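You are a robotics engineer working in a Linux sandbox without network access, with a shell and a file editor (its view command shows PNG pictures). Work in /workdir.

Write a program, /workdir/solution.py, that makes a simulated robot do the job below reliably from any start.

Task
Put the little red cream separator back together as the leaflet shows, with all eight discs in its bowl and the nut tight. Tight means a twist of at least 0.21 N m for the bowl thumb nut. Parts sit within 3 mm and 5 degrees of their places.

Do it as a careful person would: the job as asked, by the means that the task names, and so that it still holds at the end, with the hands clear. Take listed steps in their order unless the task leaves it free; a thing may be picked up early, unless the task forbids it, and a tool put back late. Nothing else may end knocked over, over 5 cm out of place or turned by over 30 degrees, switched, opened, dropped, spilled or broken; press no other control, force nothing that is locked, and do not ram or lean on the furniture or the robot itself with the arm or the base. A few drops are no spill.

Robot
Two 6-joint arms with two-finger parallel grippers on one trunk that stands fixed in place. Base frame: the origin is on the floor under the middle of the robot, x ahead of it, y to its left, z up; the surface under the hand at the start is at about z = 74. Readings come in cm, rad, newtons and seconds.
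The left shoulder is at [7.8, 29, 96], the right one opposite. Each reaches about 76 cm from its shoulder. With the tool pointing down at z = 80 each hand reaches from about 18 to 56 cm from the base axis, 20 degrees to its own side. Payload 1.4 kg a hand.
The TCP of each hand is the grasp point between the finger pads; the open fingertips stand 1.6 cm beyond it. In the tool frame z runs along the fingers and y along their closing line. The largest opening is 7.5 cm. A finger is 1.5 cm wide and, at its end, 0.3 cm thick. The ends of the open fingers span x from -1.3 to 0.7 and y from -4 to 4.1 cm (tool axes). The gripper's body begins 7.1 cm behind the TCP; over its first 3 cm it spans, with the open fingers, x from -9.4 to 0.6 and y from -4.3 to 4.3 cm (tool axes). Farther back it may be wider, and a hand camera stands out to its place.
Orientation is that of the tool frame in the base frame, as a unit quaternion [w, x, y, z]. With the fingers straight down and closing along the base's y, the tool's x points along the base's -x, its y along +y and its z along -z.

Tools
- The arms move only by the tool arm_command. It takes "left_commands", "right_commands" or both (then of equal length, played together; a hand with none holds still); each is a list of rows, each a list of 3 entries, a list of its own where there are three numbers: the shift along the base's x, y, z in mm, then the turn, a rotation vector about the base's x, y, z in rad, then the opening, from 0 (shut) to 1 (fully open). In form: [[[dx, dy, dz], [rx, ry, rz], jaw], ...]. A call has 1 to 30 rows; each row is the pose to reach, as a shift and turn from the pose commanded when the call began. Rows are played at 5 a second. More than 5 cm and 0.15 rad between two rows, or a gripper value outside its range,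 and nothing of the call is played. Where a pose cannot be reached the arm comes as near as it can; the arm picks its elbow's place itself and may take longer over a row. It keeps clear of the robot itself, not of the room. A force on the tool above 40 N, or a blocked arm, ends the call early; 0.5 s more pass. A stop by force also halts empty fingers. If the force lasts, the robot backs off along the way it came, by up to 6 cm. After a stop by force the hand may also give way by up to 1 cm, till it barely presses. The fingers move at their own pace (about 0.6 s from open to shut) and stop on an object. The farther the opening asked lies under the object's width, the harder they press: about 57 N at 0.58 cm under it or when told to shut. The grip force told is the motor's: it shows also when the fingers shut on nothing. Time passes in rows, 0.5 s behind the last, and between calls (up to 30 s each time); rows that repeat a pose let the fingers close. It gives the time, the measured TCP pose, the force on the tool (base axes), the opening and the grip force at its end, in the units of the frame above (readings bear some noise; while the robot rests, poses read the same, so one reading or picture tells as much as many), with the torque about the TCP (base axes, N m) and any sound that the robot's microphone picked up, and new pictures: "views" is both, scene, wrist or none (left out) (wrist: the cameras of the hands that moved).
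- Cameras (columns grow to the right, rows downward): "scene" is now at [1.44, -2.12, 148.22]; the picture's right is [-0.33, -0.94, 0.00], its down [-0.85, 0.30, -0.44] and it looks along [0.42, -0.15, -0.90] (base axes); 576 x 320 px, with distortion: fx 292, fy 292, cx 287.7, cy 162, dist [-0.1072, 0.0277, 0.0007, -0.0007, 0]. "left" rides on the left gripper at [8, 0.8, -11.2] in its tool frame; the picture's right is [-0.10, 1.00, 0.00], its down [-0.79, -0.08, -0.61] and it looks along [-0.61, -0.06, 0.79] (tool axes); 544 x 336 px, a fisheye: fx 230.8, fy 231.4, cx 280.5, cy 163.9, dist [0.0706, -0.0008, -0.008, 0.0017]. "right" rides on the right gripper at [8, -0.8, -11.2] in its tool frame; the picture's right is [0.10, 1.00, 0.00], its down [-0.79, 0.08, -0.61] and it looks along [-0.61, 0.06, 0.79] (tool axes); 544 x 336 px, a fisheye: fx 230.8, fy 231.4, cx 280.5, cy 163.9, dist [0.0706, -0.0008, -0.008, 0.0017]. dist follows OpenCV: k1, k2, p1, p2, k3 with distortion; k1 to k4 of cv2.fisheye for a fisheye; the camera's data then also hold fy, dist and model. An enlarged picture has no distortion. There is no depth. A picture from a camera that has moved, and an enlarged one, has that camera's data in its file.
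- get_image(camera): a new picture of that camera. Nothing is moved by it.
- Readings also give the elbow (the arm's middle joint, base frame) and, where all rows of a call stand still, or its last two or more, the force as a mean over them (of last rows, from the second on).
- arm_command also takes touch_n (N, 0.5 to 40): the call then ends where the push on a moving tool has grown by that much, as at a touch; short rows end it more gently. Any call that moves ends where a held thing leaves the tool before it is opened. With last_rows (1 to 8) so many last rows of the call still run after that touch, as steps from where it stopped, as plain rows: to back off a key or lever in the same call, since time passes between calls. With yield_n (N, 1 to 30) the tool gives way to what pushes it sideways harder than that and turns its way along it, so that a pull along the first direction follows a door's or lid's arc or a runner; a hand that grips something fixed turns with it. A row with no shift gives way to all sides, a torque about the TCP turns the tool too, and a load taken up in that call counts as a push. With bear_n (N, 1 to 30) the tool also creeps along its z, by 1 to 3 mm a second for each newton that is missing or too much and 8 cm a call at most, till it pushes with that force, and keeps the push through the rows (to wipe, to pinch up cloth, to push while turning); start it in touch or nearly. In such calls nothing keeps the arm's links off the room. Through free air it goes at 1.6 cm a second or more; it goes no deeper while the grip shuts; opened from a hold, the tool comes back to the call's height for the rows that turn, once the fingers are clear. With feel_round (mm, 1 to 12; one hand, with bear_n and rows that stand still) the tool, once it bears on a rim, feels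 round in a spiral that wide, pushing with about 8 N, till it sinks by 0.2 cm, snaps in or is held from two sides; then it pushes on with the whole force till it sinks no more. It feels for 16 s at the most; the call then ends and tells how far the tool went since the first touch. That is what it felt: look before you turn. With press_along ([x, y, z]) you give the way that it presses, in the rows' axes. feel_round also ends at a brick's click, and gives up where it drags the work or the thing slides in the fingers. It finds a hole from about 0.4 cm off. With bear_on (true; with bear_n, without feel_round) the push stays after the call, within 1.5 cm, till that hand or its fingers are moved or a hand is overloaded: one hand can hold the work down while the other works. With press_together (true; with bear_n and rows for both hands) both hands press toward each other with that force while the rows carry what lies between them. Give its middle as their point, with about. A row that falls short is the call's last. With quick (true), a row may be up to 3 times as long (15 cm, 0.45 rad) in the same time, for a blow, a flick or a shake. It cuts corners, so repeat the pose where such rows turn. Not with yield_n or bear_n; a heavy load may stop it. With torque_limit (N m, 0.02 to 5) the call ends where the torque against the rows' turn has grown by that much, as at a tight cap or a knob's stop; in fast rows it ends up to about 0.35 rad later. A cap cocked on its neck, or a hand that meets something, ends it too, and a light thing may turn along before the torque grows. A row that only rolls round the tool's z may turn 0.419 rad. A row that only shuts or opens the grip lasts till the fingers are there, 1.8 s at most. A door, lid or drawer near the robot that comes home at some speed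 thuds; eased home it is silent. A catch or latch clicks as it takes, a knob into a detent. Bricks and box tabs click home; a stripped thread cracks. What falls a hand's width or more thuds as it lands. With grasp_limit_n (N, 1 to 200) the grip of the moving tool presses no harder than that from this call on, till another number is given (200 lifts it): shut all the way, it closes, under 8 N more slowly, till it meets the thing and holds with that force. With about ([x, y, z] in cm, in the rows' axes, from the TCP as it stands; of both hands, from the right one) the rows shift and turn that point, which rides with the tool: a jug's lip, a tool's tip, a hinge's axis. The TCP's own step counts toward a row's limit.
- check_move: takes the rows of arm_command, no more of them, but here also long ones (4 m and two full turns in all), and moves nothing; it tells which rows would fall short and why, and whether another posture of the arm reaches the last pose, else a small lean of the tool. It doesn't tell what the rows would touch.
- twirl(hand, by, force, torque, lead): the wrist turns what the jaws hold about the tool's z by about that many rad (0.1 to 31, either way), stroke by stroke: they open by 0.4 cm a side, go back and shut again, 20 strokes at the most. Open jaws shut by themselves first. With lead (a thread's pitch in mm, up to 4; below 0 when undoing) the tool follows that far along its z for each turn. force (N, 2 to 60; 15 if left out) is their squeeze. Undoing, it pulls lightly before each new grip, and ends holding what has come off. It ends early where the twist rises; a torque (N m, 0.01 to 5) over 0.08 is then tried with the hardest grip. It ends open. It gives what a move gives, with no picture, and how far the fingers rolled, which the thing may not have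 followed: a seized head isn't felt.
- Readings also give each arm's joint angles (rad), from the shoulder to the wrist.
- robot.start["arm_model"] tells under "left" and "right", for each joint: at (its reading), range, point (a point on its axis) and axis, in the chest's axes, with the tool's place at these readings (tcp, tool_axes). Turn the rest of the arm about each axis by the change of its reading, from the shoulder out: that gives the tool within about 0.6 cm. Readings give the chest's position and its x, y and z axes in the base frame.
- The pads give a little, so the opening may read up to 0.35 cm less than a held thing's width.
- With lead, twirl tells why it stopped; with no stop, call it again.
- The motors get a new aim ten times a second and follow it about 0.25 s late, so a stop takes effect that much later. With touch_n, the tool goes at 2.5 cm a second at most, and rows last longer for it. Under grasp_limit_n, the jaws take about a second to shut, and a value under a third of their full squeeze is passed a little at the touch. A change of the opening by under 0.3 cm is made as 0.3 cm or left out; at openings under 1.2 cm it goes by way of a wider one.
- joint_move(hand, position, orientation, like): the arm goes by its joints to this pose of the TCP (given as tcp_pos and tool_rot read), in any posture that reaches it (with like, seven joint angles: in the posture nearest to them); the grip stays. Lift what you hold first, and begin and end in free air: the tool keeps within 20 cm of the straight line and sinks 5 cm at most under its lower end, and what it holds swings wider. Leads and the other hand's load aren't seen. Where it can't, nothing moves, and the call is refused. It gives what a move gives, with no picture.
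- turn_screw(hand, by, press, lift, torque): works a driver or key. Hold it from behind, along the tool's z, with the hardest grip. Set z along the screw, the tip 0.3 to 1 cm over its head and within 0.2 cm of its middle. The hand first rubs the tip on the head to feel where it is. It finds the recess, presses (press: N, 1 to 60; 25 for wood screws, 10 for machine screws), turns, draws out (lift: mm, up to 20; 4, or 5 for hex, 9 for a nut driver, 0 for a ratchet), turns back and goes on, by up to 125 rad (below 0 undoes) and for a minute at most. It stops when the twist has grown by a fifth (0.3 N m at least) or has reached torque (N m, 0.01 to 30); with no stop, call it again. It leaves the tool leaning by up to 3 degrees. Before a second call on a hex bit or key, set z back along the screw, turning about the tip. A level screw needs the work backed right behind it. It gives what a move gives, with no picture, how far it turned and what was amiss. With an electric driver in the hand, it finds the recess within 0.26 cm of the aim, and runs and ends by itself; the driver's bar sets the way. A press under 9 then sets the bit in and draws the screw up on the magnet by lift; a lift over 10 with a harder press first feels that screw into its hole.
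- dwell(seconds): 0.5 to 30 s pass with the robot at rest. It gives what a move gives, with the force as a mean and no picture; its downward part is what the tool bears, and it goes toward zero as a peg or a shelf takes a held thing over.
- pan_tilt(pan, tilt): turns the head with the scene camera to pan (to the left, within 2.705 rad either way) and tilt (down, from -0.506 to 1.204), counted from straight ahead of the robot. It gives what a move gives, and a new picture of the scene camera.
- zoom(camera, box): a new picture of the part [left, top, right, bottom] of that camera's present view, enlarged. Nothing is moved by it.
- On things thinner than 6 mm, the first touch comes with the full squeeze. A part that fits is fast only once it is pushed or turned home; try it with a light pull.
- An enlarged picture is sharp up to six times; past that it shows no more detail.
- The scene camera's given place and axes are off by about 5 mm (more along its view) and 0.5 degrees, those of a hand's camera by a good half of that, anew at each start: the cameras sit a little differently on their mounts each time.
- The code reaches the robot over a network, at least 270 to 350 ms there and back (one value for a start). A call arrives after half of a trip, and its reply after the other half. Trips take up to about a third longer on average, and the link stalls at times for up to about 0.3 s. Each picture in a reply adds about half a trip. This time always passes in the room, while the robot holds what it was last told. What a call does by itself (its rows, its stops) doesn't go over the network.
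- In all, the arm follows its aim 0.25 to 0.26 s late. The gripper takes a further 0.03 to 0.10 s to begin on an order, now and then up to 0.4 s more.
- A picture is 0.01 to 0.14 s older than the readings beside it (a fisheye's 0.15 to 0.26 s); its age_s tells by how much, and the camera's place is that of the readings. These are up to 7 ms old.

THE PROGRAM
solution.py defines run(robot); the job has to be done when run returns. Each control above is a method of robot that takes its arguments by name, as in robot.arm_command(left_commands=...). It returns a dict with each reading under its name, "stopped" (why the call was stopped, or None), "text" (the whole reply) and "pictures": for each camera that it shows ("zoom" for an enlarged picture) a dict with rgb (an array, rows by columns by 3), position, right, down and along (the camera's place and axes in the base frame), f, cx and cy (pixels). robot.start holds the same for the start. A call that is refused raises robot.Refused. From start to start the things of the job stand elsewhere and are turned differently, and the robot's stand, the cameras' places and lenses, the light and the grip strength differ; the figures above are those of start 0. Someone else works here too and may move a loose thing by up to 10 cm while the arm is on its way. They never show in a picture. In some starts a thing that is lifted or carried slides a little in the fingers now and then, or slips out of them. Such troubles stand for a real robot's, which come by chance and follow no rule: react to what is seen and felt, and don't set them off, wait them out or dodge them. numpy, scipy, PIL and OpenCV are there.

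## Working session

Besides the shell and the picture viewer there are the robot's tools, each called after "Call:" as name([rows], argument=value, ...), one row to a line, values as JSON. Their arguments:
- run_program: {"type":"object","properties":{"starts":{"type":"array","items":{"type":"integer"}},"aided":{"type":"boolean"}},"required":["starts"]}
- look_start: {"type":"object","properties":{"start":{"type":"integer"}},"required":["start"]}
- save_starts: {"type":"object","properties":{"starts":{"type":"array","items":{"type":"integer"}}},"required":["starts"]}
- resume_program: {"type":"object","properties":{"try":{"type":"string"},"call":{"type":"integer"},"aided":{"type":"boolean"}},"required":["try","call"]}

Start 0 reads:
clock: 0.0
left_tcp_pos: [30.06, 14.5, 99.51]
left_tool_rot: [0.001, 0.001, 1.0, -0.004]
left_force: [-0.5, 0.7, -0.3]
left_wrist_torque: [0.0, 0.03, 0.02]
left_width: 7.49
left_grip_force: 0.1
left_joint angles: [0.496, 0.195, 0.0, 1.55, 1.393, 1.566, 0.494]
left_elbow: [12.3, 26.61, 121.92]
right_tcp_pos: [26.4, -7.23, 99.46]
right_tool_rot: [0.003, -0.002, 1.0, -0.001]
right_force: [0.0, -1.2, -0.1]
right_wrist_torque: [-0.02, -0.07, -0.01]
right_width: 7.49
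right_grip_force: 0.1
right_joint angles: [0.745, 0.248, 0.0, 1.487, 1.405, 1.576, 0.742]
right_elbow: [12.21, -24.18, 121.6]
chest position: [0.01, 0.01, 96.0]
chest axes: [[1.0, 0.0004, 0.0], [-0.0004, 1.0, 0.0], [0.0, 0.0, 1.0]]
head pan, tilt: [-0.337, 1.11]
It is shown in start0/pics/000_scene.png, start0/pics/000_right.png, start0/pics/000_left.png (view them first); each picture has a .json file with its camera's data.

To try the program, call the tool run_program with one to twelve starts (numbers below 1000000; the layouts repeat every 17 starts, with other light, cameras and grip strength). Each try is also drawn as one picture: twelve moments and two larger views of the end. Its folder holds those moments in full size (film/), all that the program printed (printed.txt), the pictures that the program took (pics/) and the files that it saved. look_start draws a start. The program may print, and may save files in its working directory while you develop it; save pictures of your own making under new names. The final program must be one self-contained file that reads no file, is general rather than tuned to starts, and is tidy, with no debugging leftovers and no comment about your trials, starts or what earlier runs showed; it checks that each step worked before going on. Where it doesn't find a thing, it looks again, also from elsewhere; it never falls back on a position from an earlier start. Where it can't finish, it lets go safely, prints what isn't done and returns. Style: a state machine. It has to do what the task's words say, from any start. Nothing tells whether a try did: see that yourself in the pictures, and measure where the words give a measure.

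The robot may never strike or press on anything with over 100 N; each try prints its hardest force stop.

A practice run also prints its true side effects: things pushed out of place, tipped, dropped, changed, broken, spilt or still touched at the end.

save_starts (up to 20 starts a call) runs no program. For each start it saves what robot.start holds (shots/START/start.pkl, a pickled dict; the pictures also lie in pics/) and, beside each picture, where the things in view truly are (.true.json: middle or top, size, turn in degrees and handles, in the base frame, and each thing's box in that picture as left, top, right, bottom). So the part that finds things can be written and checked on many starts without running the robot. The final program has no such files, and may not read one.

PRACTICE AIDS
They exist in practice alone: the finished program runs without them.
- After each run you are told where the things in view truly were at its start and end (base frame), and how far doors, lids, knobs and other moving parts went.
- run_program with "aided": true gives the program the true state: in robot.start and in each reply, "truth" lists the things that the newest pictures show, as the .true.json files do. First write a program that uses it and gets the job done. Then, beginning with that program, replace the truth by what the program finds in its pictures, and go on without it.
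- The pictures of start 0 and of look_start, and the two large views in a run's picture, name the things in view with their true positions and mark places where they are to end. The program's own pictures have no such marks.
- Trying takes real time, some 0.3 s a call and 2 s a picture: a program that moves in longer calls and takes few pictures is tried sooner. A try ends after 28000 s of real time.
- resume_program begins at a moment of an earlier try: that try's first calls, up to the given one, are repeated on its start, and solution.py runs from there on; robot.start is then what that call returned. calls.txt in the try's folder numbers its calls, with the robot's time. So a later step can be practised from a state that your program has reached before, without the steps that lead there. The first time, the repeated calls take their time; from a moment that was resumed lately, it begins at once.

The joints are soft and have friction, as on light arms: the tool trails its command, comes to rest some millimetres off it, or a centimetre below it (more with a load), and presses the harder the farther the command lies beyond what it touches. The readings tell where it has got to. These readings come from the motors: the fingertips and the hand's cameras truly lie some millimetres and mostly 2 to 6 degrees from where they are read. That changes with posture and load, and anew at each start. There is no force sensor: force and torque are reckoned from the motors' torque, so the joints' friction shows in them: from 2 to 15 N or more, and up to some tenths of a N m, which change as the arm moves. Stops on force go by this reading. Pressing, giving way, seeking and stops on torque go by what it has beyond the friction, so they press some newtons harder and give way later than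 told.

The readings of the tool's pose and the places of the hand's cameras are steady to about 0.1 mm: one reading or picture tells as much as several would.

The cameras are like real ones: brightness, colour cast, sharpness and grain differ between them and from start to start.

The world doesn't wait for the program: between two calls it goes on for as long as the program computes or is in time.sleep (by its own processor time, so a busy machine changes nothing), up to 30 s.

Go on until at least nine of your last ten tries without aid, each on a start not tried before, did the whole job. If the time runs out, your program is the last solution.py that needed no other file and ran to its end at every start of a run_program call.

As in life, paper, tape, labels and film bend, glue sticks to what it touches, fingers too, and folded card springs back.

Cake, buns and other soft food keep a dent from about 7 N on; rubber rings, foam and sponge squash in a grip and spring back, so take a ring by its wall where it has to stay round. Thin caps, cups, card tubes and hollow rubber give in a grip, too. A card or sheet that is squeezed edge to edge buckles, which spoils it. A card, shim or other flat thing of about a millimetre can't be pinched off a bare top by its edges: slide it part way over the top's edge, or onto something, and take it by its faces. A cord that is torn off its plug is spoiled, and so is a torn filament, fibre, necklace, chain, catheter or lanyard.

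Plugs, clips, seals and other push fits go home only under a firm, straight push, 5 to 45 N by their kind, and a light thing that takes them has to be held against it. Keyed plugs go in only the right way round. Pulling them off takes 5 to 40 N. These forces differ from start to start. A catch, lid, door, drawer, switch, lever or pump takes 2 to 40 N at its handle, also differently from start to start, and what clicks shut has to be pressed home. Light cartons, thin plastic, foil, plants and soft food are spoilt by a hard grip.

```bash
cd /workdir; ls -laR . | head -50; nproc; free -g; python3 -c "import sys, numpy, scipy, cv2, PIL; print(sys.version, numpy.__version__, scipy.__version__, cv2.__version__, PIL.__version__)"
```

```text
.:
total 16
drwxr-xr-x  4 agent agent 4096 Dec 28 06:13 .
drwxr-xr-x 22 root  root  4096 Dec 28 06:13 ..
drwxr-xr-x  2 agent agent 4096 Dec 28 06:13 pics
drwxr-xr-x  3 agent agent 4096 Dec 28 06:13 start0

./pics:
total 8
drwxr-xr-x 2 agent agent 4096 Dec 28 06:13 .
drwxr-xr-x 4 agent agent 4096 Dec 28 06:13 ..

./start0:
total 12
drwxr-xr-x 3 agent agent 4096 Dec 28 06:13 .
drwxr-xr-x 4 agent agent 4096 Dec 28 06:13 ..
drwxr-xr-x 2 agent agent 4096 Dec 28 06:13 pics

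./start0/pics:
total 884
drwxr-xr-x 2 agent agent   4096 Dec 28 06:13 .
drwxr-xr-x 3 agent agent   4096 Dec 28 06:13 ..
-rw-r--r-- 1 agent agent    272 Jan  1  1970 000_left.json
-rw-r--r-- 1 agent agent 272950 Jan  1  1970 000_left.png
-rw-r--r-- 1 agent agent    273 Jan  1  1970 000_right.json
-rw-r--r-- 1 agent agent 296271 Jan  1  1970 000_right.png
-rw-r--r-- 1 agent agent    274 Jan  1  1970 000_scene.json
-rw-r--r-- 1 agent agent 307632 Jan  1  1970 000_scene.png
2
               total        used        free      shared  buff/cache   available
Mem:               3           0           3           0           0           3
Swap:              0           0           0
3.13.15 (main, Aug  5 2026, 12:25:43) [GCC 15.3.0] 2.3.5 1.16.1 4.12.0 12.3.0
```

View /workdir/start0/pics/000_scene.png

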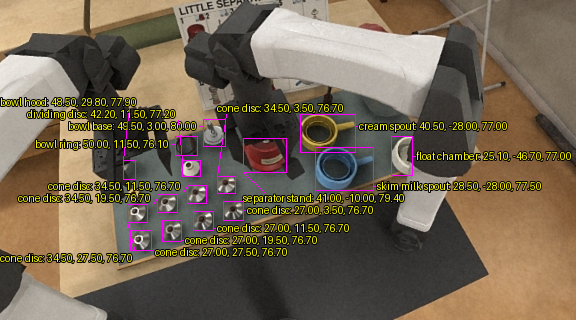

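View /workdir/start0/pics/000_right.png

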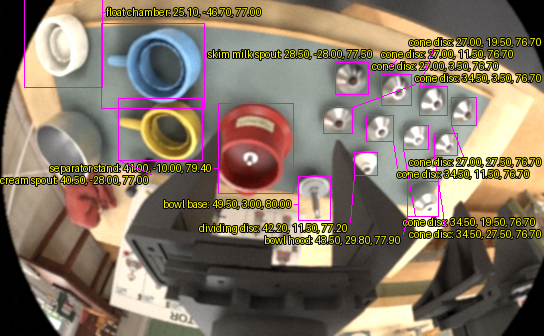

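View /workdir/start0/pics/000_left.png

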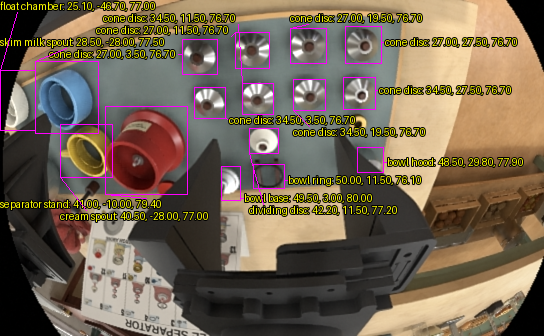

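Call:
save_starts(starts=[0,1,2,3,4,5,6,7,8,9,10,11,12,13,14,15,16])

```text
shots/0: start.pkl, pics/000_scene.true.json, pics/000_right.true.json, pics/000_left.true.json
shots/1: start.pkl, pics/000_scene.true.json, pics/000_right.true.json, pics/000_left.true.json
shots/2: start.pkl, pics/000_scene.true.json, pics/000_right.true.json, pics/000_left.true.json
shots/3: start.pkl, pics/000_scene.true.json, pics/000_right.true.json, pics/000_left.true.json
shots/4: start.pkl, pics/000_scene.true.json, pics/000_right.true.json, pics/000_left.true.json
shots/5: start.pkl, pics/000_scene.true.json, pics/000_right.true.json, pics/000_left.true.json
shots/6: start.pkl, pics/000_scene.true.json, pics/000_right.true.json, pics/000_left.true.json
shots/7: start.pkl, pics/000_scene.true.json, pics/000_right.true.json, pics/000_left.true.json
shots/8: start.pkl, pics/000_scene.true.json, pics/000_right.true.json, pics/000_left.true.json
shots/9: start.pkl, pics/000_scene.true.json, pics/000_right.true.json, pics/000_left.true.json
shots/10: start.pkl, pics/000_scene.true.json, pics/000_right.true.json, pics/000_left.true.json
shots/11: start.pkl, pics/000_scene.true.json, pics/000_right.true.json, pics/000_left.true.json
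shots/12: start.pkl, pics/000_scene.true.json, pics/000_right.true.json, pics/000_left.true.json
shots/13: start.pkl, pics/000_scene.true.json, pics/000_right.true.json, pics/000_left.true.json
shots/14: start.pkl, pics/000_scene.true.json, pics/000_right.true.json, pics/000_left.true.json
shots/15: start.pkl, pics/000_scene.true.json, pics/000_right.true.json, pics/000_left.true.json
shots/16: start.pkl, pics/000_scene.true.json, pics/000_right.true.json, pics/000_left.true.json
```

```bash
cd /workdir; cat start0/pics/*.json; ls -R shots | head -40
```

```text
{"position": [21.99, 15.49, 110.76], "right": [0.0985, 0.9951, -0.0068], "down": [0.787, -0.0737, 0.6125], "along": [0.609, -0.0657, -0.7904], "f": 230.8, "cx": 280.5, "cy": 163.9, "fy": 231.4, "dist": [0.0706, -0.0008, -0.008, 0.0017], "model": "fisheye", "age_s": 0.184}{"position": [18.26, -8.04, 110.53], "right": [-0.1027, 0.9947, -0.0032], "down": [0.7843, 0.0829, 0.6148], "along": [0.6119, 0.0606, -0.7886], "f": 230.8, "cx": 280.5, "cy": 163.9, "fy": 231.4, "dist": [0.0706, -0.0008, -0.008, 0.0017], "model": "fisheye", "age_s": 0.226}{"position": [1.44, -2.12, 148.22], "right": [-0.3306, -0.9438, 0.0], "down": [-0.8456, 0.2962, -0.4441], "along": [0.4191, -0.1468, -0.896], "f": 292.0, "cx": 287.7, "cy": 162.0, "fy": 292.0, "dist": [-0.1072, 0.0277, 0.0007, -0.0007, 0], "model": "radial", "age_s": 0.121}shots:
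0
1
10
11
12
13
14
15
16
2
3
4
5
6
7
8
9

shots/0:
pics
start.pkl

shots/0/pics:
000_left.json
000_left.png
000_left.true.json
000_right.json
000_right.png
000_right.true.json
000_scene.json
000_scene.png
000_scene.true.json

shots/1:
pics
start.pkl

shots/1/pics:
000_left.json
```

```bash
cd /workdir; cat shots/0/pics/000_scene.true.json; echo; cat shots/0/pics/000_left.true.json; echo; python3 -c "
import pickle
s=pickle.load(open('shots/0/start.pkl','rb'))
for k,v in s.items():
    if k=='pictures':
        for c,p in v.items(): print(c,{kk:(vv if kk!='rgb' else vv.shape) for kk,vv in p.items()})
    else: print(k,':',v)
"
```

```text
{"time_s": 0.0, "things": [{"name": "separator stand", "centre": [41.0, -10.0, 79.4], "size": [13.6, 13.6, 9.0], "yaw": -90.0, "tilt": 0, "foot_top_z": [74.9, 83.9], "box": [243, 138, 286, 172]}, {"name": "bowl base", "centre": [49.5, 3.0, 80.0], "size": [6.2, 6.2, 9.8], "yaw": -90.0, "tilt": 0, "foot_top_z": [75.1, 84.8], "box": [203, 119, 225, 146]}, {"name": "bowl ring", "centre": [50.0, 11.5, 76.1], "size": [5.9, 5.9, 0.4], "yaw": -90.0, "tilt": 0, "foot_top_z": [75.9, 76.3], "box": [175, 136, 197, 155]}, {"name": "cone disc", "centre": [27.0, 3.5, 76.7], "size": [4.9, 4.9, 1.2], "yaw": -90.0, "tilt": 0, "foot_top_z": [76.1, 77.3], "box": [223, 201, 243, 220]}, {"name": "cone disc", "centre": [27.0, 11.5, 76.7], "size": [4.9, 4.9, 1.2], "yaw": -90.0, "tilt": 0, "foot_top_z": [76.1, 77.3], "box": [193, 211, 213, 230]}, {"name": "cone disc", "centre": [27.0, 19.5, 76.7], "size": [4.9, 4.9, 1.2], "yaw": -90.0, "tilt": 0, "foot_top_z": [76.1, 77.3], "box": [162, 220, 181, 241]}, {"name": "cone disc", "centre": [27.0, 27.5, 76.7], "size": [4.9, 4.9, 1.2], "yaw": -90.0, "tilt": 0, "foot_top_z": [76.1, 77.3], "box": [130, 230, 151, 250]},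 {"name": "cone disc", "centre": [34.5, 3.5, 76.7], "size": [4.9, 4.9, 1.2], "yaw": -90.0, "tilt": 0, "foot_top_z": [76.1, 77.3], "box": [217, 176, 235, 193]}, {"name": "cone disc", "centre": [34.5, 11.5, 76.7], "size": [4.9, 4.9, 1.2], "yaw": -90.0, "tilt": 0, "foot_top_z": [76.1, 77.3], "box": [187, 185, 206, 203]}, {"name": "cone disc", "centre": [34.5, 19.5, 76.7], "size": [4.9, 4.9, 1.2], "yaw": -90.0, "tilt": 0, "foot_top_z": [76.1, 77.3], "box": [157, 194, 177, 212]}, {"name": "cone disc", "centre": [34.5, 27.5, 76.7], "size": [4.9, 4.9, 1.2], "yaw": -90.0, "tilt": 0, "foot_top_z": [76.1, 77.3], "box": [127, 204, 147, 222]}, {"name": "dividing disc", "centre": [42.2, 11.5, 77.2], "size": [4.9, 4.9, 2.2], "yaw": -90.0, "tilt": 0, "foot_top_z": [76.1, 78.3], "box": [182, 160, 200, 176]}, {"name": "bowl hood", "centre": [48.5, 29.8, 77.9], "size": [5.9, 5.9, 6.0], "yaw": -52.0, "tilt": 0, "foot_top_z": [74.9, 80.9], "box": [123, 160, 135, 179]}, {"name": "skim milk spout", "centre": [28.5, -28.0, 77.5], "size": [16.5, 10.4, 5.2], "yaw": -90.0, "tilt": 0, "foot_top_z": [74.9, 80.1], "box": [315, 147, 373, 190]}, {"name": "cream spout", "centre": [40.5, -28.0, 77.0], "size": [16.5, 10.4, 4.2], "yaw": -90.0, "tilt": 0, "foot_top_z": [74.9, 79.1], "box": [300, 114, 355, 152]}, {"name": "float chamber", "centre": [25.1, -46.7, 77.0], "size": [10.4, 10.4, 4.3], "yaw": -132.0, "tilt": 0, "foot_top_z": [74.9, 79.2], "box": [391, 136, 412, 175]}]}
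{"time_s": 0.0, "things": [{"name": "separator stand", "centre": [41.0, -10.0, 79.4], "size": [13.6, 13.6, 9.0], "yaw": -90.0, "tilt": 0, "foot_top_z": [74.9, 83.9], "box": [105, 106, 187, 194]}, {"name": "bowl base", "centre": [49.5, 3.0, 80.0], "size": [6.2, 6.2, 9.8], "yaw": -90.0, "tilt": 0, "foot_top_z": [75.1, 84.8], "box": [221, 166, 240, 200]}, {"name": "bowl ring", "centre": [50.0, 11.5, 76.1], "size": [5.9, 5.9, 0.4], "yaw": -90.0, "tilt": 0, "foot_top_z": [75.9, 76.3], "box": [253, 164, 284, 188]}, {"name": "cone disc", "centre": [27.0, 3.5, 76.7], "size": [4.9, 4.9, 1.2], "yaw": -90.0, "tilt": 0, "foot_top_z": [76.1, 77.3], "box": [182, 39, 217, 74]}, {"name": "cone disc", "centre": [27.0, 11.5, 76.7], "size": [4.9, 4.9, 1.2], "yaw": -90.0, "tilt": 0, "foot_top_z": [76.1, 77.3], "box": [235, 32, 269, 68]}, {"name": "cone disc", "centre": [27.0, 19.5, 76.7], "size": [4.9, 4.9, 1.2], "yaw": -90.0, "tilt": 0, "foot_top_z": [76.1, 77.3], "box": [290, 28, 326, 63]}, {"name": "cone disc", "centre": [27.0, 27.5, 76.7], "size": [4.9, 4.9, 1.2], "yaw": -90.0, "tilt": 0, "foot_top_z": [76.1, 77.3], "box": [345, 26, 381, 63]}, {"name": "cone disc", "centre": [34.5, 3.5, 76.7], "size": [4.9, 4.9, 1.2], "yaw": -90.0, "tilt": 0, "foot_top_z": [76.1, 77.3], "box": [194, 87, 225, 118]}, {"name": "cone disc", "centre": [34.5, 11.5, 76.7], "size": [4.9, 4.9, 1.2], "yaw": -90.0, "tilt": 0, "foot_top_z": [76.1, 77.3], "box": [242, 83, 273, 114]}, {"name": "cone disc", "centre": [34.5, 19.5, 76.7], "size": [4.9, 4.9, 1.2], "yaw": -90.0, "tilt": 0, "foot_top_z": [76.1, 77.3], "box": [293, 79, 325, 110]}, {"name": "cone disc", "centre": [34.5, 27.5, 76.7], "size": [4.9, 4.9, 1.2], "yaw": -90.0, "tilt": 0, "foot_top_z": [76.1, 77.3], "box": [343, 77, 375, 109]}, {"name": "dividing disc",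 "centre": [42.2, 11.5, 77.2], "size": [4.9, 4.9, 2.2], "yaw": -90.0, "tilt": 0, "foot_top_z": [76.1, 78.3], "box": [249, 128, 278, 153]}, {"name": "bowl hood", "centre": [48.5, 29.8, 77.9], "size": [5.9, 5.9, 6.0], "yaw": -52.0, "tilt": 0, "foot_top_z": [74.9, 80.9], "box": [357, 147, 383, 172]}, {"name": "skim milk spout", "centre": [28.5, -28.0, 77.5], "size": [16.5, 10.4, 5.2], "yaw": -90.0, "tilt": 0, "foot_top_z": [74.9, 80.1], "box": [35, 61, 98, 133]}, {"name": "cream spout", "centre": [40.5, -28.0, 77.0], "size": [16.5, 10.4, 4.2], "yaw": -90.0, "tilt": 0, "foot_top_z": [74.9, 79.1], "box": [60, 124, 112, 177]}, {"name": "float chamber", "centre": [25.1, -46.7, 77.0], "size": [10.4, 10.4, 4.3], "yaw": -132.0, "tilt": 0, "foot_top_z": [74.9, 79.2], "box": [0, 70, 35, 130]}]}
stopped : None
text : clock: 0.0
left_tcp_pos: [30.06, 14.5, 99.51]
left_tool_rot: [0.001, 0.001, 1.0, -0.004]
left_force: [-0.5, 0.7, -0.3]
left_wrist_torque: [0.0, 0.03, 0.02]
left_width: 7.49
left_grip_force: 0.1
left_joint angles: [0.496, 0.195, 0.0, 1.55, 1.393, 1.566, 0.494]
left_elbow: [12.3, 26.61, 121.92]
right_tcp_pos: [26.4, -7.23, 99.46]
right_tool_rot: [0.003, -0.002, 1.0, -0.001]
right_force: [0.0, -1.2, -0.1]
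right_wrist_torque: [-0.02, -0.07, -0.01]
right_width: 7.49
right_grip_force: 0.1
right_joint angles: [0.745, 0.248, 0.0, 1.487, 1.405, 1.576, 0.742]
right_elbow: [12.21, -24.18, 121.6]
chest position: [0.01, 0.01, 96.0]
chest axes: [[1.0, 0.0004, 0.0], [-0.0004, 1.0, 0.0], [0.0, 0.0, 1.0]]
head pan, tilt: [-0.337, 1.11]
clock : 0.0
left_tcp_pos : [30.06, 14.5, 99.51]
left_tool_rot : [0.001, 0.001, 1.0, -0.004]
left_force : [-0.5, 0.7, -0.3]
left_wrist_torque : [0.0, 0.03, 0.02]
left_width : 7.49
left_grip_force : 0.1
left_joint angles : [0.496, 0.195, 0.0, 1.55, 1.393, 1.566, 0.494]
left_elbow : [12.3, 26.61, 121.92]
right_tcp_pos : [26.4, -7.23, 99.46]
right_tool_rot : [0.003, -0.002, 1.0, -0.001]
right_force : [0.0, -1.2, -0.1]
right_wrist_torque : [-0.02, -0.07, -0.01]
right_width : 7.49
right_grip_force : 0.1
right_joint angles : [0.745, 0.248, 0.0, 1.487, 1.405, 1.576, 0.742]
right_elbow : [12.21, -24.18, 121.6]
chest position : [0.01, 0.01, 96.0]
chest axes : [[1.0, 0.0004, 0.0], [-0.0004, 1.0, 0.0], [0.0, 0.0, 1.0]]
head pan, tilt : [-0.337, 1.11]
scene {'position': array([  1.44,  -2.12, 148.22]), 'right': array([-0.3306, -0.9438,  0.    ]), 'down': array([-0.8456,  0.2962, -0.4441]), 'along': array([ 0.4191, -0.1468, -0.896 ]), 'f': 292.0, 'cx': 287.7, 'cy': 162.0, 'fy': 292.0, 'dist': array([-0.1072,  0.0277,  0.0007, -0.0007,  0.    ]), 'model': 'radial', 'age_s': 0.121, 'rgb': (320, 576, 3)}
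right {'position': array([ 18.26,  -8.04, 110.53]), 'right': array([-0.1027,  0.9947, -0.0032]), 'down': array([0.7843, 0.0829, 0.6148]), 'along': array([ 0.6119,  0.0606, -0.7886]), 'f': 230.8, 'cx': 280.5, 'cy': 163.9, 'fy': 231.4, 'dist': array([ 0.0706, -0.0008, -0.008 ,  0.0017]), 'model': 'fisheye', 'age_s': 0.226, 'rgb': (336, 544, 3)}
left {'position': array([ 21.99,  15.49, 110.76]), 'right': array([ 0.0985,  0.9951, -0.0068]), 'down': array([ 0.787 , -0.0737,  0.6125]), 'along': array([ 0.609 , -0.0657, -0.7904]), 'f': 230.8, 'cx': 280.5, 'cy': 163.9, 'fy': 231.4, 'dist': array([ 0.0706, -0.0008, -0.008 ,  0.0017]), 'model': 'fisheye', 'age_s': 0.184, 'rgb': (336, 544, 3)}
arm_model : {'left': {'at': [0.49655, 0.19565, 0.0, 1.5502, 1.3919, 1.56573, 0.49428], 'range': [[-2.58309, 3.01942], [-1.53589, 2.05949], [0.0, 0.0], [0.03491, 3.05433], [-1.53589, 1.53589], [0.03491, 3.10669], [-2.05949, 2.05949]], 'point': [[6.0, 30.0, -4.09], [7.76, 29.05, 0.0], [7.76, 29.05, 0.0], [12.27, 26.6, 25.9], [34.4, 14.61, 27.54], [37.9, 12.72, 20.16], [34.43, 14.58, 16.61]], 'axis': [[0.0, 0.0, -1.0], [0.4763, 0.8793, 0.0], [0.0, 0.0, 0.0], [0.4763, 0.8793, 0.0], [0.4763, 0.8793, 0.0], [0.8793, -0.4763, 0.0039], [-0.001, 0.0064, 1.0]], 'slides': [False, False, False, False, False, False, False], 'tcp': [30.04, 14.5, 3.51], 'tool_axes': [[-1.0, 0.0022, -0.001], [0.0022, 1.0, -0.0064], [0.001, -0.0064, -1.0]]}, 'right': {'at': [0.74578, 0.24749, 0.0, 1.48737, 1.40464, 1.57551, 0.74211], 'range': [[-2.58309, 3.01942], [-1.53589, 2.05949], [0.0, 0.0], [0.03491, 3.05433], [-1.53589, 1.53589], [0.03491, 3.10669], [-2.05949, 2.05949]], 'point': [[6.0, -30.0, -4.09], [7.47, -28.64, 0.0], [7.47, -28.64, 0.0], [12.22, -24.25, 25.6], [30.69, -7.19, 27.51], [33.61, -4.5, 20.12], [30.72, -7.18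, 16.58]], 'axis': [[0.0, 0.0, 1.0], [-0.6786, 0.7346, 0.0], [0.0, 0.0, 0.0], [-0.6786, 0.7346, 0.0], [-0.6786, 0.7346, 0.0], [-0.7346, -0.6786, -0.0021], [0.0047, -0.002, -1.0]], 'slides': [False, False, False, False, False, False, False], 'tcp': [26.38, -7.23, 3.46], 'tool_axes': [[-1.0, -0.0037, -0.0047], [-0.0037, 1.0, -0.002], [0.0047, -0.002, -1.0]]}}
```

```bash
cd /workdir; mkdir -p dev/out; python3 -c "
from PIL import Image
import numpy as np
ims=[Image.open(f'shots/{i}/pics/000_scene.png') for i in range(17)]
for k in range(2):
    W=Image.new('RGB',(576*3,320*3))
    for j,im in enumerate(ims[k*9:k*9+9]): W.paste(im,(576*(j%3),320*(j//3)))
    W.save(f'dev/out/scenes{k}.png')
"
```

```text
(no output)
```

View /workdir/dev/out/scenes0.png

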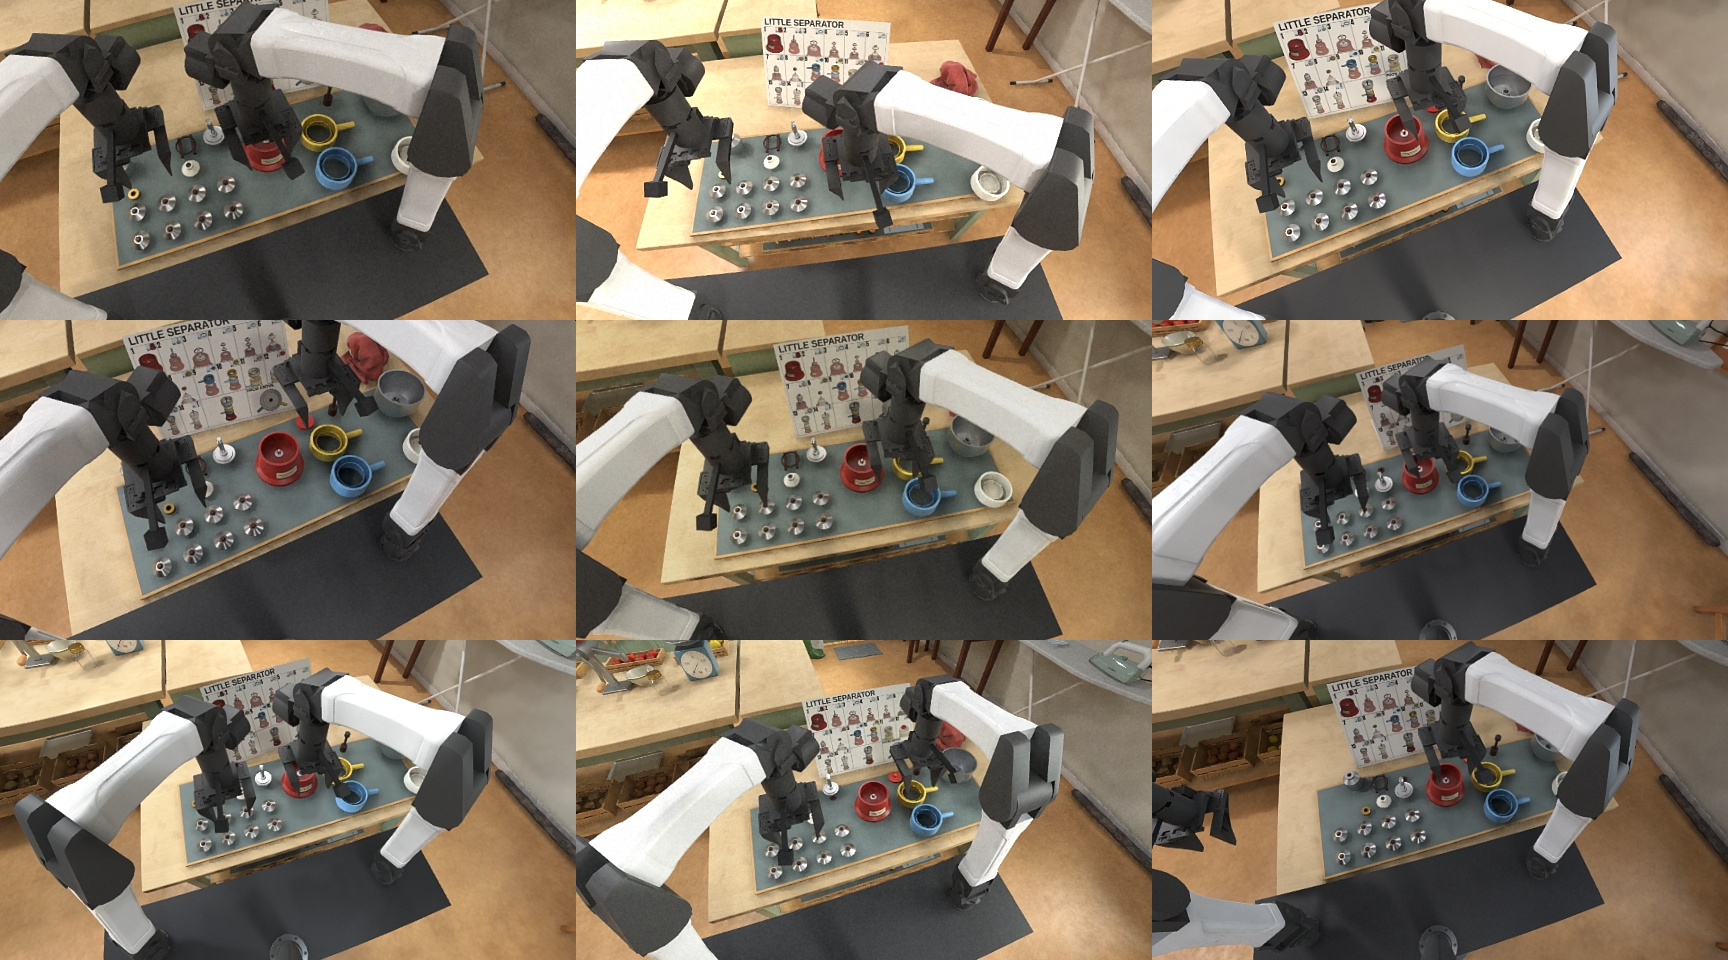

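View /workdir/dev/out/scenes1.png

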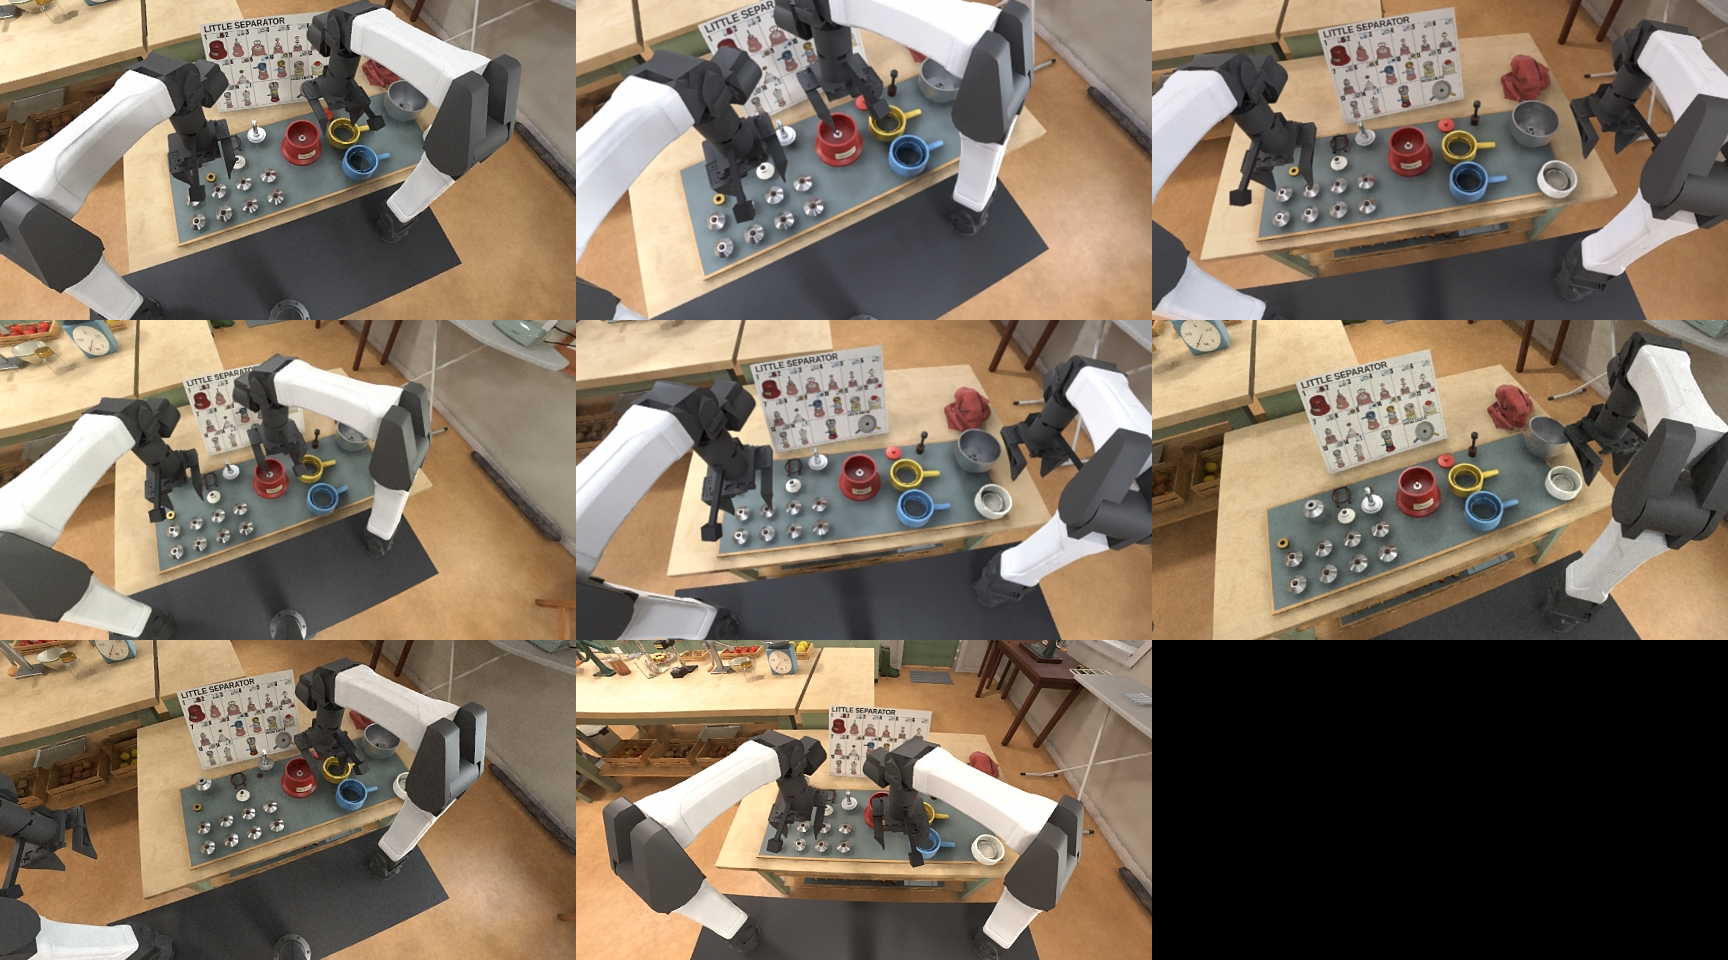

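```bash
cd /workdir; cat > dev/tab.py <<'E'
import json,pickle,collections
for i in range(17):
    d={}
    for c in ['scene','left','right']:
        for t in json.load(open(f'shots/{i}/pics/000_{c}.true.json'))['things']:
            d[(t['name'],tuple(t['centre']))]=t
    s=pickle.load(open(f'shots/{i}/start.pkl','rb'))
    print('==',i,s['left_tcp_pos'],s['left_tool_rot'],s['right_tcp_pos'],s['right_tool_rot'],s['chest position'],s['pictures']['scene']['position'],s['pictures']['scene']['f'],s['pictures']['left']['f'])
    cd=[k[1][:2] for k in d if k[0]=='cone disc']
    print('   '+'; '.join(f"{k[0]} {k[1]} {t['yaw']}" for k,t in d.items() if k[0]!='cone disc'), 'discs',cd[:1],len(cd))
names={}
for i in range(17):
    for c in ['scene','left','right']:
        for t in json.load(open(f'shots/{i}/pics/000_{c}.true.json'))['things']:
            names.setdefault(t['name'],t)
for n,t in names.items(): print(t)
E
python3 dev/tab.py
```

```text
== 0 [30.06, 14.5, 99.51] [0.001, 0.001, 1.0, -0.004] [26.4, -7.23, 99.46] [0.003, -0.002, 1.0, -0.001] [0.01, 0.01, 96.0] [  1.44  -2.12 148.22] 292.0 230.8
   separator stand (41.0, -10.0, 79.4) -90.0; bowl base (49.5, 3.0, 80.0) -90.0; bowl ring (50.0, 11.5, 76.1) -90.0; dividing disc (42.2, 11.5, 77.2) -90.0; bowl hood (48.5, 29.8, 77.9) -52.0; skim milk spout (28.5, -28.0, 77.5) -90.0; cream spout (40.5, -28.0, 77.0) -90.0; float chamber (25.1, -46.7, 77.0) -132.0 discs [(27.0, 3.5)] 8
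== 1 [30.69, 25.16, 102.09] [0.004, 0.0, 1.0, 0.001] [26.47, -6.3, 99.39] [-0.004, -0.003, 1.0, -0.008] [0.01, -0.0, 95.99] [  2.39  -0.93 148.87] 275.8 230.8
   separator stand (49.7, -0.8, 79.4) -89.0; bowl base (57.9, 12.4, 80.0) -89.0; bowl ring (58.3, 20.9, 76.1) -89.0; dividing disc (50.5, 20.8, 77.2) -89.0; bowl hood (58.5, 33.4, 77.9) -79.0; skim milk spout (37.5, -19.0, 77.5) -89.0; cream spout (49.5, -18.8, 77.0) -89.0; float chamber (34.0, -43.7, 77.0) 33.0 discs [(35.4, 12.5)] 8
== 2 [30.27, 14.02, 99.49] [0.001, 0.002, 1.0, -0.003] [30.24, -13.97, 102.02] [-0.001, -0.002, 1.0, 0.002] [0.0, 0.01, 96.0] [  1.34  -2.63 148.31] 283.0 230.8
   separator stand (44.9, -10.5, 79.4) -90.0; bowl base (53.5, 2.5, 80.0) -90.0; bowl ring (54.0, 11.0, 76.1) -90.0; dividing disc (46.2, 11.0, 77.2) -90.0; bowl hood (60.1, 21.4, 77.7) -163.0; skim milk spout (32.3, -28.5, 77.5) -90.0; cream spout (44.3, -28.6, 77.0) -90.0; float chamber (30.0, -49.8, 77.0) -36.0 discs [(31.0, 3.1)] 8
== 3 [26.41, 7.27, 99.5] [0.003, 0.002, 1.0, 0.001] [31.47, -23.71, 103.01] [0.0, 0.0, 1.0, 0.003] [0.0, 0.01, 96.02] [  1.24  -2.63 148.24] 298.5 230.8
   separator stand (40.0, -17.5, 79.4) -89.0; bowl base (48.3, -4.4, 80.0) -89.0; bowl ring (48.7, 4.1, 76.1) -89.0; dividing disc (40.9, 4.0, 77.2) -89.0; bowl hood (54.4, 20.7, 77.8) -180.0; skim milk spout (27.7, -35.7, 77.5) -89.0; cream spout (39.7, -35.5, 77.0) -89.0; float chamber (27.5, -56.8, 77.0) -104.0 discs [(25.8, -4.2)] 8
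== 4 [28.76, 16.96, 99.54] [0.001, 0.001, 1.0, -0.003] [29.94, -14.83, 99.43] [0.0, -0.002, 1.0, -0.002] [-0.01, 0.0, 96.0] [  2.06  -1.3  148.59] 277.3 230.8
   separator stand (46.0, -10.0, 79.4) -90.0; bowl base (54.5, 3.0, 80.0) -90.0; bowl ring (55.0, 11.5, 76.1) -90.0; dividing disc (47.2, 11.5, 77.2) -90.0; bowl hood (50.8, 30.3, 77.9) -15.0; skim milk spout (33.5, -28.1, 77.5) -90.0; cream spout (45.5, -28.1, 77.0) -90.0; float chamber (31.8, -47.6, 77.0) -5.0 discs [(32.0, 3.5)] 8
== 5 [25.23, 10.39, 103.07] [-0.001, 0.002, 1.0, -0.003] [31.3, -11.7, 99.45] [0.002, -0.002, 1.0, -0.002] [-0.0, -0.01, 96.0] [  1.78  -2.24 148.57] 231.6 230.8
   separator stand (44.8, -10.3, 79.4) -90.0; bowl base (45.5, 3.0, 79.8) -168.0; bowl ring (53.6, 11.3, 76.1) -90.0; dividing disc (45.8, 11.2, 77.2) -90.0; bowl hood (53.8, 23.1, 77.9) -77.0; skim milk spout (32.4, -28.4, 77.5) -90.0; cream spout (44.4, -28.4, 77.0) -90.0; float chamber (29.9, -53.4, 77.0) -113.0 discs [(30.7, 3.1)] 8
== 6 [27.01, 2.79, 99.64] [-0.003, 0.002, 1.0, -0.004] [28.81, -16.83, 99.5] [0.0, -0.001, 1.0, 0.003] [-0.01, 0.0, 96.0] [  1.74  -2.04 148.47] 229.9 230.8
   separator stand (46.0, -20.0, 79.4) -90.0; bowl base (50.6, -7.4, 79.8) 144.0; bowl ring (55.0, 1.5, 76.1) -90.0; dividing disc (47.2, 1.5, 77.2) -90.0; bowl hood (49.9, 10.5, 77.9) -113.0; skim milk spout (33.5, -38.0, 77.5) -90.0; cream spout (45.5, -38.0, 77.0) -90.0; float chamber (32.3, -63.4, 77.0) -116.0 discs [(32.0, -6.5)] 8
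== 7 [26.99, 4.46, 101.77] [0.003, 0.002, 1.0, -0.002] [33.73, -28.58, 99.51] [0.002, -0.001, 1.0, 0.003] [0.01, 0.0, 96.01] [  2.3   -2.29 149.1 ] 238.1 230.8
   separator stand (46.0, -20.0, 79.4) -90.0; bowl base (57.4, -7.0, 79.8) -94.0; bowl ring (55.0, 1.5, 76.1) -90.0; dividing disc (47.2, 1.5, 77.2) -90.0; bowl hood (56.5, 12.2, 77.9) 117.0; skim milk spout (33.5, -38.1, 77.5) -90.0; cream spout (45.5, -38.1, 77.0) -90.0; float chamber (32.0, -65.7, 77.0) 152.0 discs [(32.0, -6.5)] 8
== 8 [27.92, 43.84, 99.27] [0.002, -0.002, 1.0, 0.007] [30.06, -13.97, 101.58] [-0.008, -0.002, 1.0, -0.003] [-0.01, -0.01, 96.0] [  1.48  -1.67 148.16] 238.9 230.8
   separator stand (40.3, -14.7, 79.4) -88.0; bowl base (42.8, -0.6, 79.8) 91.0; bowl ring (48.7, 7.1, 76.1) -88.0; dividing disc (40.9, 6.9, 77.2) -88.0; bowl hood (51.3, 16.2, 77.9) 178.0; skim milk spout (28.4, -33.1, 77.5) -88.0; cream spout (40.4, -32.7, 77.0) -88.0; float chamber (29.1, -56.7, 77.0) 81.0 discs [(25.9, -1.6)] 8
== 9 [26.79, 5.73, 99.5] [0.003, 0.001, 1.0, -0.002] [30.74, -24.66, 99.47] [0.0, 0.0, 1.0, 0.003] [-0.01, -0.01, 96.01] [  1.58  -2.11 148.35] 252.8 230.8
   separator stand (41.0, -20.0, 79.4) -90.0; bowl base (49.5, -7.0, 80.0) -90.0; bowl ring (50.0, 1.5, 76.1) -90.0; dividing disc (42.2, 1.5, 77.2) -90.0; bowl hood (49.8, 15.4, 77.9) 11.0; skim milk spout (28.5, -38.0, 77.5) -90.0; cream spout (40.5, -38.0, 77.0) -90.0; float chamber (28.1, -66.4, 76.8) -1.0 discs [(27.0, -6.5)] 8
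== 10 [26.83, 5.41, 99.51] [0.002, 0.001, 1.0, 0.001] [30.06, -14.34, 102.35] [0.0, -0.002, 1.0, 0.004] [-0.01, 0.01, 96.0] [  1.12  -2.79 148.2 ] 294.6 230.8
   separator stand (41.0, -15.0, 79.4) -90.0; bowl base (49.5, -2.0, 80.0) -90.0; bowl ring (50.0, 6.5, 76.1) -90.0; dividing disc (42.2, 6.5, 77.2) -90.0; bowl hood (47.1, 15.8, 77.9) -11.0; skim milk spout (28.5, -33.1, 77.5) -90.0; cream spout (40.5, -33.1, 77.0) -90.0; float chamber (29.6, -61.4, 76.8) -59.0 discs [(27.0, -1.5)] 8
== 11 [32.01, 23.27, 99.47] [0.002, 0.0, 1.0, 0.003] [29.09, -42.03, 99.18] [0.002, 0.001, 1.0, -0.007] [0.01, 0.01, 96.0] [  2.41  -1.22 148.93] 287.6 230.8
   separator stand (50.1, -0.6, 79.4) -90.0; bowl base (58.5, 12.4, 80.0) -90.0; bowl ring (59.0, 20.9, 76.1) -90.0; dividing disc (51.2, 20.9, 77.2) -90.0; bowl hood (63.1, 34.1, 77.9) 81.0; skim milk spout (37.7, -18.7, 77.5) -90.0; cream spout (49.7, -18.7, 77.0) -90.0; float chamber (34.2, -41.1, 77.0) 168.0 discs [(36.0, 12.8)] 8
== 12 [30.44, 13.46, 99.51] [-0.001, 0.002, 1.0, -0.003] [31.2, -11.89, 99.49] [0.001, -0.002, 1.0, -0.002] [0.01, 0.01, 95.99] [  1.68  -2.29 148.49] 219.5 230.8
   separator stand (41.0, -10.0, 79.4) -90.0; bowl base (49.5, 3.0, 80.0) -90.0; bowl ring (50.0, 11.5, 76.1) -90.0; dividing disc (42.2, 11.5, 77.2) -90.0; bowl hood (54.3, 22.7, 77.9) 176.0; skim milk spout (27.6, -27.4, 77.5) -81.0; cream spout (40.5, -28.1, 77.0) -90.0; float chamber (27.2, -51.8, 77.0) 129.0 discs [(27.0, 3.5)] 8
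== 13 [27.06, 19.52, 102.87] [-0.003, 0.003, 1.0, 0.003] [28.18, -43.54, 99.31] [0.003, 0.001, 1.0, -0.007] [-0.0, 0.01, 96.0] [  2.23  -0.97 148.7 ] 265.0 230.8
   separator stand (45.4, -5.1, 79.4) -90.0; bowl base (54.0, 7.8, 80.0) -90.0; bowl ring (54.6, 16.3, 76.1) -90.0; dividing disc (46.8, 16.3, 77.2) -90.0; bowl hood (59.1, 31.4, 77.9) 123.0; skim milk spout (32.8, -23.1, 77.5) -90.0; cream spout (44.8, -23.2, 77.0) -90.0; float chamber (31.6, -45.1, 77.0) 180.0 discs [(31.6, 8.5)] 8
== 14 [27.76, 44.12, 99.36] [0.002, -0.001, 1.0, 0.007] [24.08, -47.75, 103.36] [0.003, 0.001, 1.0, -0.009] [-0.02, 0.01, 96.01] [  2.43  -2.79 149.46] 297.9 230.8
   separator stand (51.0, -15.0, 79.4) -90.0; bowl base (52.7, -1.4, 79.8) 90.0; bowl ring (60.0, 6.5, 76.1) -90.0; dividing disc (52.2, 6.5, 77.2) -90.0; bowl hood (56.2, 14.6, 77.9) 85.0; skim milk spout (38.5, -33.1, 77.5) -90.0; cream spout (50.5, -33.1, 77.0) -90.0; float chamber (38.4, -57.7, 77.0) 91.0 discs [(37.0, -1.5)] 8
== 15 [29.37, 41.27, 99.23] [0.0, -0.002, 1.0, 0.007] [31.7, -23.46, 99.49] [0.0, 0.0, 1.0, 0.002] [-0.02, -0.01, 96.01] [  1.65  -2.23 148.44] 230.2 230.8
   separator stand (45.9, -21.4, 79.4) -90.0; bowl base (57.5, -11.9, 79.8) 178.0; bowl ring (55.0, 0.1, 76.1) -90.0; dividing disc (47.2, 0.1, 77.2) -90.0; bowl hood (55.5, 12.6, 77.9) 96.0; skim milk spout (33.4, -39.5, 77.5) -90.0; cream spout (45.4, -39.5, 77.0) -90.0; float chamber (29.4, -58.9, 77.0) 159.0 discs [(32.0, -7.9)] 8
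== 16 [28.81, 17.1, 99.47] [0.003, 0.0, 1.0, 0.002] [26.54, -7.07, 99.6] [0.004, -0.001, 1.0, 0.002] [-0.01, -0.0, 95.99] [  2.95   0.21 149.44] 226.0 230.8
   separator stand (51.0, -5.0, 79.4) -90.0; bowl base (55.2, 7.8, 79.8) -126.0; bowl ring (60.0, 16.5, 76.1) -90.0; dividing disc (52.2, 16.5, 77.2) -90.0; bowl hood (65.9, 28.6, 77.8) -150.0; skim milk spout (38.5, -23.0, 77.5) -90.0; cream spout (50.5, -23.0, 77.0) -90.0; float chamber (36.2, -42.8, 77.0) -25.0 discs [(37.0, 8.5)] 8
{'name': 'separator stand', 'centre': [41.0, -10.0, 79.4], 'size': [13.6, 13.6, 9.0], 'yaw': -90.0, 'tilt': 0, 'foot_top_z': [74.9, 83.9], 'box': [243, 138, 286, 172]}
{'name': 'bowl base', 'centre': [49.5, 3.0, 80.0], 'size': [6.2, 6.2, 9.8], 'yaw': -90.0, 'tilt': 0, 'foot_top_z': [75.1, 84.8], 'box': [203, 119, 225, 146]}
{'name': 'bowl ring', 'centre': [50.0, 11.5, 76.1], 'size': [5.9, 5.9, 0.4], 'yaw': -90.0, 'tilt': 0, 'foot_top_z': [75.9, 76.3], 'box': [175, 136, 197, 155]}
{'name': 'cone disc', 'centre': [27.0, 3.5, 76.7], 'size': [4.9, 4.9, 1.2], 'yaw': -90.0, 'tilt': 0, 'foot_top_z': [76.1, 77.3], 'box': [223, 201, 243, 220]}
{'name': 'dividing disc', 'centre': [42.2, 11.5, 77.2], 'size': [4.9, 4.9, 2.2], 'yaw': -90.0, 'tilt': 0, 'foot_top_z': [76.1, 78.3], 'box': [182, 160, 200, 176]}
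{'name': 'bowl hood', 'centre': [48.5, 29.8, 77.9], 'size': [5.9, 5.9, 6.0], 'yaw': -52.0, 'tilt': 0, 'foot_top_z': [74.9, 80.9], 'box': [123, 160, 135, 179]}
{'name': 'skim milk spout', 'centre': [28.5, -28.0, 77.5], 'size': [16.5, 10.4, 5.2], 'yaw': -90.0, 'tilt': 0, 'foot_top_z': [74.9, 80.1], 'box': [315, 147, 373, 190]}
{'name': 'cream spout', 'centre': [40.5, -28.0, 77.0], 'size': [16.5, 10.4, 4.2], 'yaw': -90.0, 'tilt': 0, 'foot_top_z': [74.9, 79.1], 'box': [300, 114, 355, 152]}
{'name': 'float chamber', 'centre': [25.1, -46.7, 77.0], 'size': [10.4, 10.4, 4.3], 'yaw': -132.0, 'tilt': 0, 'foot_top_z': [74.9, 79.2], 'box': [391, 136, 412, 175]}
```

Call:
look_start(start=14)

```text
clock: 0.0
left_tcp_pos: [27.76, 44.12, 99.36]
left_tool_rot: [0.002, -0.001, 1.0, 0.007]
left_force: [0.1, -0.4, 0.3]
left_wrist_torque: [-0.02, 0.0, 0.02]
left_width: 7.51
left_grip_force: 0.0
left_joint angles: [-0.489, 0.087, 0.0, 1.681, 1.365, 1.583, -0.489]
left_elbow: [9.82, 32.0, 122.31]
right_tcp_pos: [24.08, -47.75, 103.36]
right_tool_rot: [0.003, 0.001, 1.0, -0.009]
right_force: [0.0, -0.1, 0.1]
right_wrist_torque: [0.01, 0.02, -0.02]
right_width: 7.51
right_grip_force: 0.1
right_joint angles: [-0.661, 0.061, 0.0, 1.548, 1.517, 1.581, -0.66]
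right_elbow: [8.82, -32.22, 122.4]
chest position: [-0.02, 0.01, 96.01]
chest axes: [[1.0, 0.0, 0.0], [0.0, 1.0, 0.0], [0.0, 0.0, 1.0]]
head pan, tilt: [-0.377, 0.935]
pictures: runs/002_start14/pics/000_scene.png, runs/002_start14/pics/000_right.png, runs/002_start14/pics/000_left.png
```

View /workdir/runs/002_start14/pics/000_scene.png

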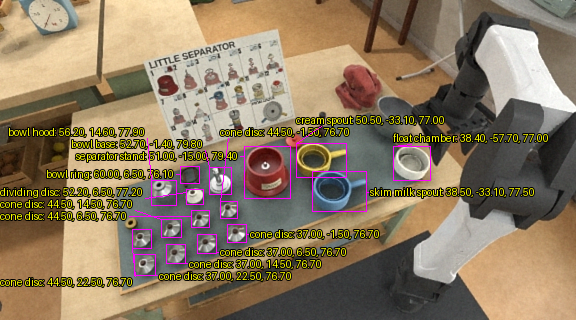

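```bash
cd /workdir; cat > solution.py <<'E'
import numpy as np, cv2, json
def save(name,p):
    cv2.imwrite(name+'.png',p['rgb'][:,:,::-1])
def run(robot):
    print([k for k in dir(robot) if not k.startswith('_')])
    print(json.dumps(robot.start.get('truth'))[:3000])
    p=robot.start['pictures']['scene']
    # leaflet occupies 143..297, 28..155
    boxes=[[140,25,300,160],[140,25,230,85],[210,25,300,85],[145,70,235,120],[215,60,305,110],[160,100,250,158],[225,90,305,145],
           [145,150,290,250],[100,200,200,280],[230,120,380,220],[340,60,450,200]]
    for i,b in enumerate(boxes):
        r=robot.zoom(camera='scene',box=b)
        print(r['text'])
        z=r['pictures']['zoom']
        print({k:(v if k!='rgb' else v.shape) for k,v in z.items()})
        save(f'z{i}',z)
E
```

```text
(no output)
```

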